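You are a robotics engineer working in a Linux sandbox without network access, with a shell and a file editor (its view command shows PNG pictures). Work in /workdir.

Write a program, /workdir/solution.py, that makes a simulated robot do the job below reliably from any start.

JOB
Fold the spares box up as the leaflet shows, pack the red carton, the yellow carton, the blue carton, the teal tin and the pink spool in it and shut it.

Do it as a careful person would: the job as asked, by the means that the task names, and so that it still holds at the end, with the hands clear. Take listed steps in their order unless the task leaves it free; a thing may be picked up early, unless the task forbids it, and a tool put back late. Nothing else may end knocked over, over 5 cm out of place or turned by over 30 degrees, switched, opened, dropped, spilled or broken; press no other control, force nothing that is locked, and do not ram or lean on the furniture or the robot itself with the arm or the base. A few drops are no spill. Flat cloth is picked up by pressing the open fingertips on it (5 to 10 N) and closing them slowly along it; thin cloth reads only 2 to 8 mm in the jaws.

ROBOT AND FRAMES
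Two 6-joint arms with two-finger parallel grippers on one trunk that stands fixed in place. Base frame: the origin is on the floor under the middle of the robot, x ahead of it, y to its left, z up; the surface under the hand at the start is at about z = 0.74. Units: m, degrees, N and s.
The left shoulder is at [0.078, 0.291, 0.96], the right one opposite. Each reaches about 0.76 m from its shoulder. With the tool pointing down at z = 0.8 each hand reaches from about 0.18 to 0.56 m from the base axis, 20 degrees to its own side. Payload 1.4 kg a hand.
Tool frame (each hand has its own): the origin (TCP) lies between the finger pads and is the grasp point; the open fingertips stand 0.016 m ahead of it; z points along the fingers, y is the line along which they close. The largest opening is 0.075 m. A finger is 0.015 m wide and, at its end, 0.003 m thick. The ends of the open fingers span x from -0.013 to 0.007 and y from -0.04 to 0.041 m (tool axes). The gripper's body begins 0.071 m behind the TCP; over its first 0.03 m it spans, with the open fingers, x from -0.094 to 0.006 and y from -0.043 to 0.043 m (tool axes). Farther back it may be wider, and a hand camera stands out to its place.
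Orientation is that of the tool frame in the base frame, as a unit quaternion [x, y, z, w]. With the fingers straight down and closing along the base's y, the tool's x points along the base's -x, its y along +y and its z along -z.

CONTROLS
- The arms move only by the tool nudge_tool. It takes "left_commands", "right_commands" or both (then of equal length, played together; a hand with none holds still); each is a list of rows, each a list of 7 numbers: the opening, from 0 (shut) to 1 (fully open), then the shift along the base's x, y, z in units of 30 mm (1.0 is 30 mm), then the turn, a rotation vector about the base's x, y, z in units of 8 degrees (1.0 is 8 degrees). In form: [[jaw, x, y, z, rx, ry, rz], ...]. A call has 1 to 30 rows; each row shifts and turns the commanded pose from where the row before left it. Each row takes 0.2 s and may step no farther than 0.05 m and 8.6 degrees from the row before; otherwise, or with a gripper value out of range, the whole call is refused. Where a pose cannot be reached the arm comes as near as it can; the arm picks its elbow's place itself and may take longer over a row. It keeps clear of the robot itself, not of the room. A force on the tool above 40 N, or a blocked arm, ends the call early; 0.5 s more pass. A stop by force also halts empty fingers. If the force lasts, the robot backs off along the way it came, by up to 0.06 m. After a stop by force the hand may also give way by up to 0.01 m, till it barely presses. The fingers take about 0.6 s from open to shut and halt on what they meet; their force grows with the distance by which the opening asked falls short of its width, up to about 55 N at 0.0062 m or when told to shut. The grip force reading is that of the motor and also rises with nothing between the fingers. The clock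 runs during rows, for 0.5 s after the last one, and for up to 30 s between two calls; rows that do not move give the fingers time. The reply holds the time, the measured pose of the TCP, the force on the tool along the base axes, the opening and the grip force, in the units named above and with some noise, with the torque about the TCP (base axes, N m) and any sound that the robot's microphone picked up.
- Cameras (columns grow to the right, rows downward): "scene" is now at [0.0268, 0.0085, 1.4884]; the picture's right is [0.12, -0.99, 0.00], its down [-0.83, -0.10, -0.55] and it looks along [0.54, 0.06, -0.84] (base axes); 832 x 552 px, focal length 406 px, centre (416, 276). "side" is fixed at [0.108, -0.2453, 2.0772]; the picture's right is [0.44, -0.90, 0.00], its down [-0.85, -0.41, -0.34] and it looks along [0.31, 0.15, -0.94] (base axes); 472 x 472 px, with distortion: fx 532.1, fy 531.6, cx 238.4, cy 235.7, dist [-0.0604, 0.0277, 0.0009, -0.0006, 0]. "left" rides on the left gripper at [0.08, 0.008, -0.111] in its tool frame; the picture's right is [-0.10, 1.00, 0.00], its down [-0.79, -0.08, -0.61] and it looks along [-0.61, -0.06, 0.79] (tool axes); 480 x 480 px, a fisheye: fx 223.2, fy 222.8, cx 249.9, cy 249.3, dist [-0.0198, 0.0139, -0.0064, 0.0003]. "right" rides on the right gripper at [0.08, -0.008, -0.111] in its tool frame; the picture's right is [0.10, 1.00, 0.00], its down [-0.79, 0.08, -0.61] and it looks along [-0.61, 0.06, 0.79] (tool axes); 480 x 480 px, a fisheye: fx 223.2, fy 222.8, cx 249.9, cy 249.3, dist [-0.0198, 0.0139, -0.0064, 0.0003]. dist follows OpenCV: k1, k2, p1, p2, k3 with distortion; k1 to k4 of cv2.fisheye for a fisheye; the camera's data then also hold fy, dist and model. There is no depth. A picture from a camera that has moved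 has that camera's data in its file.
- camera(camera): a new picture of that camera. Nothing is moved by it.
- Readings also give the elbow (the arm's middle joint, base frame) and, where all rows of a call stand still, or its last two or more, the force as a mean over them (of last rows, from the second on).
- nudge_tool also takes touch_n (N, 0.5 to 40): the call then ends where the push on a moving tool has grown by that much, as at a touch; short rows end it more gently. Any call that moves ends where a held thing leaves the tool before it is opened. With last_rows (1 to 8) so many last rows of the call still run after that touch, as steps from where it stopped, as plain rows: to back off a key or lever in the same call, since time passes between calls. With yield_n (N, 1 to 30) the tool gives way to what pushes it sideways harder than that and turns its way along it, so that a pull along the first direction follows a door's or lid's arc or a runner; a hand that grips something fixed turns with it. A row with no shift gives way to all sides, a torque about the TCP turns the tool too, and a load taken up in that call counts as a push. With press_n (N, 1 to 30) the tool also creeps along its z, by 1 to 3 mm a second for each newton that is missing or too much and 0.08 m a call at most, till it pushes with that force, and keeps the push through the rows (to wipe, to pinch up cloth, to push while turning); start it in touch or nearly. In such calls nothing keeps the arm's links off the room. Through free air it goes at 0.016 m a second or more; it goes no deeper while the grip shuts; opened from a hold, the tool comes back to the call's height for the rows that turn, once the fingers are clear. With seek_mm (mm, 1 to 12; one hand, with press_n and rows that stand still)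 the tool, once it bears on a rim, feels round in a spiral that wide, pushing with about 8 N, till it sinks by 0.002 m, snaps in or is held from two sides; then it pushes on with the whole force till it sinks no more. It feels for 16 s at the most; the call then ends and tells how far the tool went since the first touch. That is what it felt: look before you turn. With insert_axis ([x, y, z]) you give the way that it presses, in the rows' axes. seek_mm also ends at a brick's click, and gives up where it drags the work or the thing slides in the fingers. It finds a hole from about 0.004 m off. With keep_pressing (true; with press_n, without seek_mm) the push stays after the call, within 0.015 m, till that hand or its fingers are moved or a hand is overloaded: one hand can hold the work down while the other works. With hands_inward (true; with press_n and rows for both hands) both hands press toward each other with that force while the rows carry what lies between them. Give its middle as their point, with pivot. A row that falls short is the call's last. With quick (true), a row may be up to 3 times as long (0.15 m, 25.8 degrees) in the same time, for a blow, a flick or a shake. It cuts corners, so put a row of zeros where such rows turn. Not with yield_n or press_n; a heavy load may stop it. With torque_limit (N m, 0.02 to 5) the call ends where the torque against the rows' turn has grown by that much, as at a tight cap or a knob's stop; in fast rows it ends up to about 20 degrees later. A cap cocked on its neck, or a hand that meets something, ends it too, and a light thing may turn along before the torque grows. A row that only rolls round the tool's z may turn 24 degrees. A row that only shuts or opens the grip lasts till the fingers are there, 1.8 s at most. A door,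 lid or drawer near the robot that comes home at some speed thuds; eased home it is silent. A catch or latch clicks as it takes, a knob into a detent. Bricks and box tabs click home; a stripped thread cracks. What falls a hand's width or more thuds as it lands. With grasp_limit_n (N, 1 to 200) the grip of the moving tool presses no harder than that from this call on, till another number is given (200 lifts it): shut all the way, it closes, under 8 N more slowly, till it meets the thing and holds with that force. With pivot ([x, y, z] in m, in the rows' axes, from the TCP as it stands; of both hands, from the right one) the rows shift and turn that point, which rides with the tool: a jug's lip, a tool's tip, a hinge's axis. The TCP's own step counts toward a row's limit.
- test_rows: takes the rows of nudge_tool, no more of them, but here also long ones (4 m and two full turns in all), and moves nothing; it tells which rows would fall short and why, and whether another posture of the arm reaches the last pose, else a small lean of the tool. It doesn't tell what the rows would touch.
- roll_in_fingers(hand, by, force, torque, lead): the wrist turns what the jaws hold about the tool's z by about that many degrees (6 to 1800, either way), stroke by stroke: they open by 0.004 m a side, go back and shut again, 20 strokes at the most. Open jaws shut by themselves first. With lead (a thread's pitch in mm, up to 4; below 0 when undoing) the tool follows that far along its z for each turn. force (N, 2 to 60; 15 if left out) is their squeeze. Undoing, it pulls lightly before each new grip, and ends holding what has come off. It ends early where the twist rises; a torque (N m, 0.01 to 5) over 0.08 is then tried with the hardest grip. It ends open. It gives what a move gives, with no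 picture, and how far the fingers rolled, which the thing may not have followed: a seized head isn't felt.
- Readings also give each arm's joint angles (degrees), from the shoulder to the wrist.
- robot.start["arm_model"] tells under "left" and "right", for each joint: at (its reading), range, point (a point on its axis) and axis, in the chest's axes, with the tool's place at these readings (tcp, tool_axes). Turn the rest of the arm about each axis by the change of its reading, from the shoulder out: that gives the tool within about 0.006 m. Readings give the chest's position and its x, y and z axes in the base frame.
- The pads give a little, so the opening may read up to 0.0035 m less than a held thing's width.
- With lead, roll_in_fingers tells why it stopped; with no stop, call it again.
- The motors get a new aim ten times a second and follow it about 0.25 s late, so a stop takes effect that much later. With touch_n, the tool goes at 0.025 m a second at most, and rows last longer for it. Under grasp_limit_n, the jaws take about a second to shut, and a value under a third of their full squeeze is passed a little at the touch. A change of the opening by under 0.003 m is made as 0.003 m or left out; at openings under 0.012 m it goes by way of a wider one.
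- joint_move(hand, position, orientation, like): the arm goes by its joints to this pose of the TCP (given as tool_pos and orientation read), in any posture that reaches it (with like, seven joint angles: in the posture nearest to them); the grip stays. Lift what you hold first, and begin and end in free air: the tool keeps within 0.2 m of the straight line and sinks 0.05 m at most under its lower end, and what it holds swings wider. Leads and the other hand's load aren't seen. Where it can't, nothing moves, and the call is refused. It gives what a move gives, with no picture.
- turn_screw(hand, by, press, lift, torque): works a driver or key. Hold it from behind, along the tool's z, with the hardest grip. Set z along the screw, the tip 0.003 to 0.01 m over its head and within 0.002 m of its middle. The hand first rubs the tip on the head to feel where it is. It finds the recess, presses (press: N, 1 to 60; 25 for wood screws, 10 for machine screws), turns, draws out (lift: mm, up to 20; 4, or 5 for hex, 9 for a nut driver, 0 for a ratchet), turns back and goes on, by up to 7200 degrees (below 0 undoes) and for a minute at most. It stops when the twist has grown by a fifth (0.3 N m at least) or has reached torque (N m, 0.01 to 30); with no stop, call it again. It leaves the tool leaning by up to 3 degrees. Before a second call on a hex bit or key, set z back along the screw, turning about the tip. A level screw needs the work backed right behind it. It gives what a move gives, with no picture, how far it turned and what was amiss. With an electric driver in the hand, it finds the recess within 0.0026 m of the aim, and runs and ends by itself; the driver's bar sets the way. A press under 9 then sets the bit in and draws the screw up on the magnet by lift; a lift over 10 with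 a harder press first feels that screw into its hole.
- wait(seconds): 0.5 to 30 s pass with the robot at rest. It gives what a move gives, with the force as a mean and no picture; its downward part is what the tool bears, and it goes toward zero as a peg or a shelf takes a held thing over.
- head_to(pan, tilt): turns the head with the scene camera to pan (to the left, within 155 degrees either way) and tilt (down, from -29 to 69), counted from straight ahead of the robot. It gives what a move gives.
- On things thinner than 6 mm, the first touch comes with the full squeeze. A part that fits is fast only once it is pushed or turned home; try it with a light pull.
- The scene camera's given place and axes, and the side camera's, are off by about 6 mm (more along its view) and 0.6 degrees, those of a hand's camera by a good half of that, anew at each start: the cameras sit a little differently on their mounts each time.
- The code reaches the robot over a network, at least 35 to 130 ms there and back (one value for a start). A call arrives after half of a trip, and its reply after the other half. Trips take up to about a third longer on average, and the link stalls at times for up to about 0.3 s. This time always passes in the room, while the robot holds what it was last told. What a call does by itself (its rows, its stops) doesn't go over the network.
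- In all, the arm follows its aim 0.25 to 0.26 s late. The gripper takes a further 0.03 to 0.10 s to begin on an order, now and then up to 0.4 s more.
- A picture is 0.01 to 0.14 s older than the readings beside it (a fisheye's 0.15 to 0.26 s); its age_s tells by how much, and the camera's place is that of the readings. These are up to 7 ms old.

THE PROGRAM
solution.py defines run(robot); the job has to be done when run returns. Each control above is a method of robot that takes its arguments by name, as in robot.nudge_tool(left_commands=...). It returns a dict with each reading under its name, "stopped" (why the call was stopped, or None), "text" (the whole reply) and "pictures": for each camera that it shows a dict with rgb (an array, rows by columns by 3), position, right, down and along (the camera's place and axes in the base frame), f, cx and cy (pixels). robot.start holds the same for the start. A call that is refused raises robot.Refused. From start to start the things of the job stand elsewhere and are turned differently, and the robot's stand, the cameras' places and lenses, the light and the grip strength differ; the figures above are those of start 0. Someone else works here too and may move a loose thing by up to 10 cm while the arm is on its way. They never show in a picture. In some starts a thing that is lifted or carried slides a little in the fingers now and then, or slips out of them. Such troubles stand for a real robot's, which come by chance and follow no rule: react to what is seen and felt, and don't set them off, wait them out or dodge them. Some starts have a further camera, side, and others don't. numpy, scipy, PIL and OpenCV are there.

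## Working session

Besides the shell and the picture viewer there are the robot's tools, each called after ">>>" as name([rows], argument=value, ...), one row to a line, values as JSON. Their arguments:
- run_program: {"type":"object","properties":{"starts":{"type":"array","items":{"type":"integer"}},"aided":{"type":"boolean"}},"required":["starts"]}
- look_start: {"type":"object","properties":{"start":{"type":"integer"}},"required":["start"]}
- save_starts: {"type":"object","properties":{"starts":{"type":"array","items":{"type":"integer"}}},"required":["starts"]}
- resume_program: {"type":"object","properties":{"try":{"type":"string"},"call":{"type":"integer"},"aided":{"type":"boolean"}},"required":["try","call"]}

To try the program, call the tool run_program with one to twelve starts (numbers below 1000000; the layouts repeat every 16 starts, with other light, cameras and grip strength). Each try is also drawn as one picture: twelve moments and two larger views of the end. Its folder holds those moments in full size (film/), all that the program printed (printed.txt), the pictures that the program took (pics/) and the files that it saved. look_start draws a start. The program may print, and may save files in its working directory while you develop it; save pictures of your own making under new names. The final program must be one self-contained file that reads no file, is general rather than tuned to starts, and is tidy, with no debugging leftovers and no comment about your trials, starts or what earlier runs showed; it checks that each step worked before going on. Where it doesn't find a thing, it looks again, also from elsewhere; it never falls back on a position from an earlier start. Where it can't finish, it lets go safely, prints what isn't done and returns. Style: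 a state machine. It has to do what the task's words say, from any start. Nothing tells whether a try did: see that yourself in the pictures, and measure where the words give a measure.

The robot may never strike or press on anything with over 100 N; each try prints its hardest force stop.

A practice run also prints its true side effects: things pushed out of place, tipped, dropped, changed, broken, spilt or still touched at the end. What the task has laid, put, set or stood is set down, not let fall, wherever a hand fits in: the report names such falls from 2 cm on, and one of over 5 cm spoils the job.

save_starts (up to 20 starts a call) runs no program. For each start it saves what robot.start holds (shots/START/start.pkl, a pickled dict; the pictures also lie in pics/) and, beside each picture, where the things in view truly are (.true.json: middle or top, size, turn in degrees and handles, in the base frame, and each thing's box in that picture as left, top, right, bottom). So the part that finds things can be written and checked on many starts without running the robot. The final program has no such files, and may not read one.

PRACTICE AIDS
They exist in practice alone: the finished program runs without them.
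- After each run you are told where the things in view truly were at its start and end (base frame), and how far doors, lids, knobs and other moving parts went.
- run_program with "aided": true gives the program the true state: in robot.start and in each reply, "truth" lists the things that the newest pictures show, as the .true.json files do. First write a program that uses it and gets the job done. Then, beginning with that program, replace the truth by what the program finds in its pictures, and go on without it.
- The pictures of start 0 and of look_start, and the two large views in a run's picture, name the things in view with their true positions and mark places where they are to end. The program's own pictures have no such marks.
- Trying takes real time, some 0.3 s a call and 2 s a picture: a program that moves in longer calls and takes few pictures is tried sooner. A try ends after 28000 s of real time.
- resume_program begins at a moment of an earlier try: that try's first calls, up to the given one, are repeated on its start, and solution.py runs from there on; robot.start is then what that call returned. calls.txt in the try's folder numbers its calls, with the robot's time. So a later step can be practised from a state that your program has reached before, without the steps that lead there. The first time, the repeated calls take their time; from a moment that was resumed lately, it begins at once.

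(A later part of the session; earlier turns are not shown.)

```bash
cd /workdir && ls && wc -l src/* dev/*
```

```text
dev
exp
lg
lq
mk.py
old
pics
runs
shots
solution.py
src
src_old
src_old2
start0
      102 src/a_geometry.py
      125 src/b_model.py
       45 src/c_picture.py
      203 src/d_fit.py
       96 src/d_spares.py
      190 src/e_arm.py
      126 src/f_rig.py
       87 src/g_watch.py
      168 src/h_plan.py
      232 src/i_moves.py
      276 src/j_tray.py
      168 src/k_lid.py
       98 src/l_pack.py
      177 src/m_machine.py
     2394 dev/cal37.pkl
       36 dev/cam.py
       22 dev/ev1.py
       45 dev/fake.py
      132 dev/harness.py
       32 dev/kin.py
       38 dev/learn.py
       17 dev/mkset.py
       24 dev/mont.py
       26 dev/off.py
   127229 dev/set1.pkl
        8 dev/show1.py
     1281 dev/sol_old.py
       20 dev/vis.py
        4 dev/worst.py
   133401 total
```

```bash
cd /workdir && cat src/a_geometry.py src/b_model.py src/c_picture.py src/d_fit.py
```

```text
"""Folds the spares box, packs the five spares in it and shuts it.

Lengths are in millimetres and angles in degrees, except where the robot is addressed.
Box frame: origin on the table under the middle of the box's floor, u (x) toward the far side,
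v (y) toward the front wall, z up.
"""
import re
from collections import Counter
from enum import Enum
from itertools import product

import cv2
import numpy as np
from numpy.lib.stride_tricks import sliding_window_view
from scipy import ndimage
from scipy.optimize import least_squares
from scipy.spatial.transform import Rotation

X, Y, Z = np.eye(3)
TABLE_Z = 740.0


# ---------------------------------------------------------------- geometry

def vec(*values):
    return np.array(values, float)


def unit(v):
    v = np.asarray(v, float)
    return v / (np.linalg.norm(v, axis=-1, keepdims=True) + 1e-12)


def sin(degrees):
    return np.sin(np.radians(degrees))


def cos(degrees):
    return np.cos(np.radians(degrees))


def wrap(degrees, period=360.0):
    return (degrees + period / 2) % period - period / 2


def acos(value):
    return np.degrees(np.arccos(np.clip(value, -1, 1)))


def atan(rise, run):
    return np.degrees(np.arctan2(rise, run))


def bearing(v):
    return atan(v[..., 1], v[..., 0])


def turn(rotvec):
    """Rotation matrix of a rotation vector in degrees."""
    return cv2.Rodrigues(np.radians(np.asarray(rotvec, float)))[0]


def rotvec(matrix):
    return Rotation.from_matrix(matrix[:3, :3]).as_rotvec(degrees=True)


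def spin(axis, degrees):
    """Rotation matrices about one axis, for any number of angles."""
    cross, degrees = np.cross(np.eye(3), axis), np.asarray(degrees, float)[..., None, None]
    return np.eye(3) + sin(degrees) * cross + (1 - cos(degrees)) * (cross @ cross)


def pose(rotation=np.eye(3), position=(0, 0, 0)):
    result = np.zeros(np.broadcast_shapes(np.shape(rotation)[:-2], np.shape(position)[:-1]) + (4, 4))
    result[..., :3, :3], result[..., :3, 3], result[..., 3, 3] = rotation, position, 1
    return result


def inverse(frame):
    return pose(frame[:3, :3].T, -frame[:3, :3].T @ frame[:3, 3])


def apply(frame, points):
    """Moves points by a frame, or a list of points by each of many frames."""
    shift = frame[:3, 3] if frame.ndim == 2 else frame[..., None, :3, 3]
    return np.asarray(points, float) @ np.swapaxes(frame[..., :3, :3], -1, -2) + shift


def about(point, rotation, shift=(0, 0, 0)):
    """The motion that turns about a point by a rotation vector and then shifts."""
    matrix = turn(rotation)
    return pose(matrix, np.asarray(point) - matrix @ point + shift)


def within(polygon, points, margin=0.0):
    """Which plane points lie in a convex polygon, or less than margin outside it."""
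    sides = np.roll(polygon, -1, axis=0) - polygon
    normals = unit(sides[:, ::-1] * [1, -1])
    normals *= np.sign(((polygon - polygon.mean(0)) * normals).sum(1))[:, None]
    return (points @ normals.T - (polygon * normals).sum(1)).max(-1) < margin


# ---------------------------------------------------------------- the blank

CARD = 3.0


class Panel:
    """A rigid piece of the blank, given as it lies flat; it reaches out from its crease."""

    def __init__(self, parent, hinge, outward, corners, kinds):
        self.parent = parent
        self.hinge = vec(*hinge, CARD / 2)
        self.outward = vec(*outward, 0)
        self.axis = np.cross(self.outward, Z)
        self.corners = np.array(corners, float)
        self.outline = np.c_[self.corners, np.full(len(corners), CARD / 2)]
        self.kinds = kinds  # a letter for each side: c its own crease, e cut edge, - neither


def strip(parent, v0, v1, half0, half1, kinds):
    corners = [(-half0, v0), (half0, v0), (half1, v1), (-half1, v1)]
    return Panel(parent, (0, v0), (0, np.sign(v1 - v0)), corners, kinds)


def cut_blank():
    panels = {
        "floor": strip(None, -91.5, 91.5, 101.5, 101.5, "----"),
        "front": strip("floor", 91.5, 140.5, 103, 103, "ce-e"),
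        "top": strip("front", 140.5, 147.5, 99, 99, "c---"),
        "inner": strip("top", 147.5, 195, 98, 98, "ceee"),
        "back": strip("floor", -91.5, -140.6, 103, 103, "ce-e"),
        "lid": strip("back", -140.6, -313.5, 97, 97, "c---"),
        "flap": strip("lid", -313.5, -353, 93, 80, "ceee"),
    }
    for name, s in (("near", -1), ("far", 1)):
        def mirrored(*corners):
            return [(s * u, v) for u, v in corners]
        panels[name + " side"] = Panel(
            "floor", (s * 101.5, 0), (s, 0), mirrored((101.5, -88.5), (101.5, 88.5), (150.4, 88.5), (150.4, -88.5)), "c-e-")
        panels[name + " front ear"] = Panel(
            name + " side", (0, 88.5), (0, 1),
            mirrored((104.5, 88.5), (148.7, 88.5), (148.7, 128), (139, 148), (104.5, 148)), "ceeee")
        panels[name + " back ear"] = Panel(
            name + " side", (0, -88.5), (0, -1),
            mirrored((104.5, -88.5), (148.7, -88.5), (148.7, -125), (138, -143.7), (104.5, -143.7)), "ceeee")
        panels[name + " wing"] = Panel(
            "lid", (s * 97, 0), (s, 0),
            mirrored((97, -305), (97, -145), (111, -149), (122, -162), (137, -189), (137, -290)), "c-eeee")
    return panels


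PANELS = cut_blank()
NAMES = list(PANELS)


def panel_frames(angles):
    """For each panel the motion from where it lies flat to where the crease angles put it."""
    frames = {}
    for name, panel in PANELS.items():
        if panel.parent is None:
            frames[name] = np.eye(4)
        elif angles.get(name, 0):
            frames[name] = frames[panel.parent] @ about(panel.hinge, panel.axis * angles[name])
        else:
            frames[name] = frames[panel.parent]
    return frames


class Solid:
    """The blank at some crease angles, each panel as the space behind eight planes: its sides, then its faces."""
    # what a surface's brightness and yellowness are made of: mean and spread of each feature's share in either
    LOOKS = np.array([
        (0, 0.2, 0, 0.06),  # normal along u
        (0, 0.2, 0, 0.06),  # normal along v
        (0.3, 0.12, -0.05, 0.04),  # normal upward
        (0.03, 0.12, 0.08, 0.06),  # table
        (-0.16, 0.15, 0.03, 0.03),  # outer face
        (-0.26, 0.13, 0.04, 0.06),  # cut rim
        (-0.06, 0.05, 0.01, 0.02),  # crease line
        (-0.24, 0.17, 0.05, 0.02),  # slot
        (-0.12, 0.12, 0, 0.04),  # narrow nook
        (-0.1, 0.2, 0, 0.03),  # wide nook
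    ])

    def __init__(self, angles):
        self.frames = np.array(list(panel_frames(angles).values()))
        self.backs = np.linalg.inv(self.frames)
        planes = SIDES.copy()
        planes[:, 0, 3] -= [min(abs(angles.get(name, 0)) / 90, 1) for name in NAMES]
        self.planes = np.float32(np.swapaxes(planes @ self.backs, 0, 1))

    def heights(self, points):
        return self.planes[..., :3] @ np.float32(points).T + self.planes[..., 3:]

    def cast(self, eye, rays):
        """How far rays from the eye go, and the features of the surfaces that they meet."""
        slopes = self.planes[..., :3] @ np.float32(rays).T + np.float32(1e-9)
        crossings = -self.heights(eye[None]) / slopes
        entries = np.where(slopes < 0, crossings, 0)
        entry = entries.max(0)
        entry[entry > np.where(slopes > 0, crossings, np.inf).min(0)] = np.inf
        panel, to_table = entry.argmin(0), eye[2] / np.maximum(-rays[:, 2], 0.05)
        side = entries[:, panel, np.arange(len(rays))].argmax(0)
        card, depth = entry.min(0) < to_table, np.minimum(entry.min(0), to_table)
        points = eye + rays * depth[:, None]
        normals = np.where(card[:, None], self.planes[side, panel, :3], Z)
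        flat = np.einsum("nij,nj->ni", self.backs[panel], np.c_[points, np.ones(len(rays))])
        inset = -np.einsum("nij,nj->ni", SIDES[panel], flat)
        line = np.exp(-0.5 * (np.where(CREASED[panel], inset, 99).min(1) / 1.5) ** 2) * card * (side == 7)
        slot = card & (panel == 0) & (np.abs(np.abs(flat[:, 0]) - 56) < 19) & (np.abs(flat[:, 1] - 85.3) < 2)
        nooks = [1 - np.clip(self.heights(points + size * normals).max(0).min(0) / size, 0, 1) for size in (4, 20)]
        return depth, np.column_stack([normals, ~card, card & (side == 6), card & CUT[panel, side], line, slot, *nooks])


def bounding_planes(panel):
    along = np.roll(panel.outline, -1, axis=0) - panel.outline
    normals = unit(np.cross(along, Z))
    normals *= np.sign(((panel.outline - panel.outline.mean(0)) * normals).sum(1))[:, None]
    sides = np.c_[normals, -(panel.outline * normals).sum(1)]
    return np.vstack([sides, [(0, 0, 1, -99)] * (6 - len(sides)) + [(0, 0, -1, 0), (0, 0, 1, -CARD)]])


SIDES = np.array([bounding_planes(panel) for panel in PANELS.values()])
CUT, CREASED = (np.array([[kind in kinds for kind in panel.kinds.ljust(8)] for panel in PANELS.values()]) for kinds in ("e", "c-"))


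# ---------------------------------------------------------------- pictures

class Picture:
    """A camera's picture with its lens and its pose as the robot reads it."""

    def __init__(self, data):
        self.rgb = np.ascontiguousarray(data["rgb"])
        axes = np.array([data["right"], data["down"], data["along"]], float).T
        self.pose = pose(Rotation.from_matrix(axes).as_matrix(), 1000 * np.asarray(data["position"], float))
        self.focal = vec(data["f"], data.get("fy", data["f"]))
        self.centre = vec(data["cx"], data["cy"]) - 0.5
        self.fisheye = data.get("model") == "fisheye"
        self.dist = np.asarray(data.get("dist", np.zeros(5)), float)
        red, green, blue = np.moveaxis(np.log(self.rgb.astype(np.float32) + 4), 2, 0)
        # brightness, yellowness and redness; light and shade add to the first alone
        self.tones = np.dstack([(red + green + blue) / 3, (red + green) / 2 - blue, red - green])

    def pixels(self, points):
        """Where points given in the camera's own frame show."""
        x, y, z = np.moveaxis(points, -1, 0)
        k = self.dist
        if self.fisheye:
            radius = np.hypot(x, y) + 1e-9
            angle = np.arctan2(radius, z)
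            gain = angle * np.polyval([k[3], k[2], k[1], k[0], 1], np.minimum(angle, 1.5) ** 2) / radius
            u, v = x * gain, y * gain
        else:
            a, b = x / np.maximum(z, 1), y / np.maximum(z, 1)
            r2 = a * a + b * b
            gain = np.polyval([k[4], k[1], k[0], 1], r2)
            u = a * gain + 2 * k[2] * a * b + k[3] * (r2 + 2 * a * a)
            v = b * gain + 2 * k[3] * a * b + k[2] * (r2 + 2 * b * b)
        return np.stack([u, v], -1) * self.focal + self.centre

    def shows(self, pixels):
        height, width = self.rgb.shape[:2]
        inside = ((pixels > 3) & (pixels < [width - 4, height - 4])).all(-1)
        return inside & (np.linalg.norm(pixels - self.centre, axis=-1) < 236) if self.fisheye else inside

    def sample(self, pixels, image=None):
        grid = pixels.astype(np.float32).reshape(pixels.shape[0], -1, 2)
        values = cv2.remap(self.tones if image is None else image, grid, None, cv2.INTER_LINEAR)
        return values.reshape(pixels.shape[:-1] + values.shape[2:])


# ---------------------------------------------------------------- fitting the blank's lines to a picture

class Strokes:
    """The creases and cut edges of the flat blank, in short pieces."""

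    def __init__(self):
        lines = [(0, "o", vec(s * 37, 85, CARD), vec(s * 75, 85, CARD)) for s in (-1, 1)]
        for index, panel in enumerate(PANELS.values()):
            lines += [(index, *line) for line in zip(panel.kinds, panel.outline, np.roll(panel.outline, -1, axis=0))]
        rows = []
        for index, kind, a, b in lines:
            a, b = a + 3 * unit(b - a), b - 3 * unit(b - a)
            count = max(1, round(np.linalg.norm(b - a) / 19)) * (kind != "-")
            rows += [(index, kind, a + (b - a) * (i + 0.5) / count, (b - a) / count / 2) for i in range(count)]
        self.panel, self.kind, self.middle, self.half = map(np.array, zip(*rows))

    def placed(self, angles, index):
        """Middles and half lengths of some strokes at the given crease angles."""
        frames = np.array(list(panel_frames(angles).values()))[self.panel[index]]
        middle, half = (np.einsum("nij,nj->ni", frames[:, :3, :3], v[index]) for v in (self.middle, self.half))
        return middle + frames[:, :3, 3], half


STROKES = Strokes()


class Evidence:
    """For each visible stroke and each offset across it, how much the picture there looks as the stroke should."""
    STEP, BLUR = 0.5, 0.9
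    WINDOW = np.arange(-6.25, 6.3, STEP)
    GRAIN, DRIFT = (0.012, 0.007), (0.013, 0.005)  # noise of a profile's steps in either tone: each alone, and together

    def __init__(self, picture, camera, angles, reach, panels):
        self.picture = picture
        eye, view = camera[:3, 3], inverse(camera)

        def show(points):
            return picture.pixels(apply(view, points))
        index = np.flatnonzero(np.isin(STROKES.panel, [NAMES.index(name) for name in panels]))
        middle, half = STROKES.placed(angles, index)
        solid, along = Solid(angles), show(middle + half) - show(middle - half)
        aside = unit(np.cross(half, middle - eye))
        depths = solid.cast(eye, unit(np.vstack([middle + 2.5 * aside, middle - 2.5 * aside]) - eye))[0].reshape(2, -1)
        keep = depths.max(0) > np.linalg.norm(middle - eye, axis=1) - 9
        keep &= picture.shows(show(middle)) & (np.linalg.norm(along, axis=1) > 3)
        self.index, self.offsets = index[keep], np.arange(-reach, reach + 0.1, self.STEP)
        middle, half, aside = middle[keep], half[keep], aside[keep]
        self.centre, self.across = show(middle), unit(along[keep, ::-1] * [1, -1])
        self.scores = self.clear = np.zeros((0, len(self.offsets)), bool)
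        if keep.any():
            aside /= ((show(middle + aside) - self.centre) * self.across).sum(1)[:, None]
            rays = unit(middle[:, None] + aside[:, None] * self.WINDOW[:, None] - eye)
            self.features = solid.cast(eye, rays.reshape(-1, 3))[1].reshape(*rays.shape[:2], -1)
            line = show(middle[:, None] + half[:, None] * np.linspace(-0.9, 0.9, 12)[:, None])
            span = np.arange(self.WINDOW[0] - reach, self.WINDOW[-1] + reach + 0.1, self.STEP)
            grid = line[:, :, None] + self.across[:, None, None] * span[:, None]
            self.rate(picture.sample(grid), picture.shows(grid))

    def rate(self, tones, shown):
        """Scores the odds that a profile's steps come from the expected surfaces rather than from plain card or table."""
        warm = tones[..., 1] + tones[..., 2]
        brown = shown & (np.abs(warm - np.percentile(warm[:, :, warm.shape[2] // 2], 65)) < 0.35)
        self.clear = sliding_window_view(brown.mean(1), len(self.WINDOW), axis=1)[..., 4:-4].min(2) > 0.7
        self.steps = np.diff(sliding_window_view(tones.mean(1), len(self.WINDOW), axis=1)[..., 2:-2:2])
        basis = np.diff(ndimage.gaussian_filter1d(self.features, self.BLUR / self.STEP, axis=1, mode="nearest")[:, 2:-2:2], axis=1)
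        count, odds = basis.shape[1], 0
        apart = np.subtract.outer(np.arange(count), np.arange(count))
        for tone in (0, 1):
            mean, spread = Solid.LOOKS.T[2 * tone:2 * tone + 2]
            plain = self.GRAIN[tone] ** 2 * np.eye(count) + self.DRIFT[tone] ** 2 * np.exp(-(apart / 4) ** 2)
            expected = basis @ mean
            cover = plain + (basis * spread ** 2) @ basis.swapaxes(1, 2) + np.eye(count) * (0.5 * expected[:, None]) ** 2
            odds += likelihood(self.steps[:, :, tone] - expected[:, None], cover) - likelihood(self.steps[:, :, tone], plain[None])
        self.scores = np.tanh(np.logaddexp(odds, -1.5) / 10) * self.clear

    def shifts(self, camera, angles):
        """How far across themselves the strokes move in the picture with another pose."""
        middle = STROKES.placed(angles, self.index)[0]
        return ((self.picture.pixels(apply(inverse(camera), middle)) - self.centre) * self.across).sum(1)


def likelihood(values, cover, freedom=5):
    """Log density of a heavy-tailed distribution, but for a constant."""
    square = ((values @ np.linalg.inv(cover)) * values).sum(-1)
    return -0.5 * (np.linalg.slogdet(cover)[1][:, None] + (freedom + values.shape[-1]) * np.log1p(square / freedom))


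class Fit:
    """Finds the parameters at which the blank's lines best lie on those of some pictures.

    model(x) gives the cameras' poses in the box frame and the crease angles; spread is how far
    each parameter is expected to lie from zero.
    """

    def __init__(self, pictures, model, spread, panels=NAMES, passes=((45, 1.0), (20, 0.4), (5, 0))):
        self.pictures, self.model, self.spread, self.panels = pictures, model, np.asarray(spread, float), panels
        self.x = np.zeros(len(spread))
        self.random = np.random.default_rng(0)
        self.matched, self.share, self.merit, self.error = 0, 0.0, -np.inf, self.spread
        self.seen = dict.fromkeys(NAMES, (0, 0))
        for reach, breadth in passes:
            if not self.linearise(reach):
                break
            if breadth:
                self.search(breadth)
            else:
                self.polish()
        self.cameras, self.angles = model(self.x)

    def linearise(self, reach):
        cameras, angles = self.model(self.x)
        self.evidence = [Evidence(p, c, angles, reach, self.panels) for p, c in zip(self.pictures, cameras)]
        self.scores = np.vstack([e.scores for e in self.evidence])
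        self.offsets = self.evidence[0].offsets
        columns = []
        for step in np.diag(self.spread * 0.01):
            cameras, angles = self.model(self.x + step)
            columns.append(np.concatenate([e.shifts(c, angles) for e, c in zip(self.evidence, cameras)]) / 0.01)
        self.slopes = np.array(columns).T
        return len(self.scores) >= 3

    def search(self, breadth):
        """Cross-entropy search, with the scores blurred as far as the candidates still scatter; then along single lines."""
        now = self.x / self.spread
        mean, cover = np.zeros(len(now)), np.eye(len(now)) * breadth ** 2
        rows = np.arange(len(self.scores))
        widths = vec(0.7, 1.5, 3, 6)
        blurred = np.array([ndimage.gaussian_filter1d(ndimage.maximum_filter1d(
            self.scores, 1 + 2 * int(w), axis=1), w / Evidence.STEP * 0.6, axis=1) for w in widths])

        def ranked(tries, scores):
            columns = np.clip((tries @ self.slopes.T - self.offsets[0]) / Evidence.STEP + 0.5, 0, len(self.offsets) - 1)
            return tries[np.argsort(0.25 * ((tries + now) ** 2).sum(1) - scores[rows, columns.astype(int)].sum(1))]
        for _ in range(14 * (len(now) > 1)):
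            tries = self.random.multivariate_normal(mean, cover, 1200, method="cholesky")
            level = np.abs(np.log((tries[:99] @ self.slopes.T).std(0)[:, None] * 0.35 / widths + 1e-9)).argmin(1)
            best = ranked(tries, blurred[level, rows])[:60]
            mean, cover = best.mean(0), 0.75 * np.cov(best.T) + 0.25 * cover
        loose = np.linalg.inv(self.slopes.T @ self.slopes + np.eye(len(now)))
        for line in [*np.eye(len(now)), *unit(loose), *np.eye(len(now))]:
            mean = ranked(mean + np.linspace(-3, 3, 101)[:, None] * line, blurred[0])[0]
        self.x = (now + mean) * self.spread

    def polish(self):
        """Robust least squares on the nearest peaks."""
        now, step = self.x / self.spread, np.zeros(len(self.x))
        scores = np.maximum(self.scores, 1e-3)
        for width in (2.0, 1.5, 1.0, 1.0):
            shifts = self.slopes @ step
            top = (scores * np.exp(-0.5 * ((self.offsets - shifts[:, None]) / (2 * width)) ** 2)).argmax(1)
            near = scores * (np.abs(self.offsets - self.offsets[top, None]) < 1.6)
            peaks, strength = near ** 6 @ self.offsets / (near ** 6).sum(1), near.max(1)
            weight = strength / (1 + ((peaks - shifts) / width) ** 2) ** 2
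            normal = (self.slopes.T * weight) @ self.slopes / 0.7 ** 2 + np.eye(len(now))
            step = np.linalg.solve(normal, self.slopes.T @ (weight * peaks) / 0.7 ** 2 - now)
        self.x = (now + step) * self.spread
        self.error = np.sqrt(np.diag(np.linalg.inv(normal))) * self.spread
        self.misses = peaks - self.slopes @ step
        self.hits = (np.abs(self.misses) < 1.5) & (strength > 0.15)
        clear = np.concatenate([e.clear[:, len(self.offsets) // 2] for e in self.evidence]) | self.hits
        panel = np.concatenate([STROKES.panel[e.index] for e in self.evidence])
        self.matched, self.share = int(self.hits.sum()), self.hits.sum() / max(1, clear.sum())
        found = np.where(np.abs(self.offsets - (self.slopes @ step)[:, None]) < 0.8, self.scores, -0.2).max(1)
        self.merit = (found - 0.2 * clear).sum() - 0.1 * ((now + step) ** 2).sum()
        self.seen = {name: (int(self.hits[panel == i].sum()), int(clear[panel == i].sum())) for i, name in enumerate(NAMES)}


def top_view(picture, camera, height, origin, size, pitch):
    """The picture's tones on a level plane, rows along x and columns along y, and where they are known."""
    x, y = np.mgrid[:size[0], :size[1]] * pitch + np.reshape(origin, (2, 1, 1))
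    points = apply(inverse(camera), np.dstack([x, y, np.full(x.shape, height)]))
    pixels = picture.pixels(points)
    return picture.sample(pixels), picture.shows(pixels) & (picture.fisheye | (points[..., 2] > 1))


def find_blank(picture):
    """A rough pose of the flat blank, from the pattern of its creases in the scene camera's picture."""
    origin, pitch, size = vec(-100, -900), 2.0, (540, 900)
    tones, known = top_view(picture, picture.pose, TABLE_Z + CARD, origin, size, pitch)
    warm = cv2.GaussianBlur(tones[..., 1] + tones[..., 2], (0, 0), 1.5)
    even = ndimage.minimum_filter(known, 9) & (ndimage.morphological_gradient(warm, 7) < 0.15)
    xx, xy, yy = (ndimage.gaussian_filter(tones[..., 0], 1.1, order=order, truncate=6) for order in ((2, 0), (1, 1), (0, 2)))
    middles, halves = (v[STROKES.kind == "c", :2] for v in (STROKES.middle, STROKES.half))
    best = (-np.inf, None)
    for yaw in np.arange(-60, 60, 1.0):
        plane = turn(Z * yaw)[:2, :2]
        total = 0
        for k in (0, 1):
            along, (a, b) = plane[:, k], plane[:, 1 - k]
            stroke = np.zeros((21, 21), np.uint8)
            cv2.line(stroke, *(tuple(np.int32(160 + 150 * s * along[::-1])) for s in (-1, 1)), 255, 1, cv2.LINE_AA, 4)
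            ridge = np.clip(a * a * xx + 2 * a * b * xy + b * b * yy, -0.02, 0.02) * even
            ridge = np.maximum(cv2.filter2D(ridge.astype(np.float32), -1, stroke / stroke.sum()), 0) ** 2
            ridge = cv2.GaussianBlur(ridge, (0, 0), 1.0) - cv2.GaussianBlur(ridge, (0, 0), 4.0)
            ridge = np.pad(ridge, 180)
            for i, j in np.int32(180.5 + middles[np.abs(halves[:, k]) > 1] @ plane.T / pitch):
                total = total + ridge[i:i + size[0], j:j + size[1]]
        if total.max() > best[0]:
            cell = np.unravel_index(total.argmax(), size)
            best = (total.max(), pose(turn(Z * yaw), (*(origin + pitch * np.array(cell)), TABLE_Z)))
    return best[1]
```

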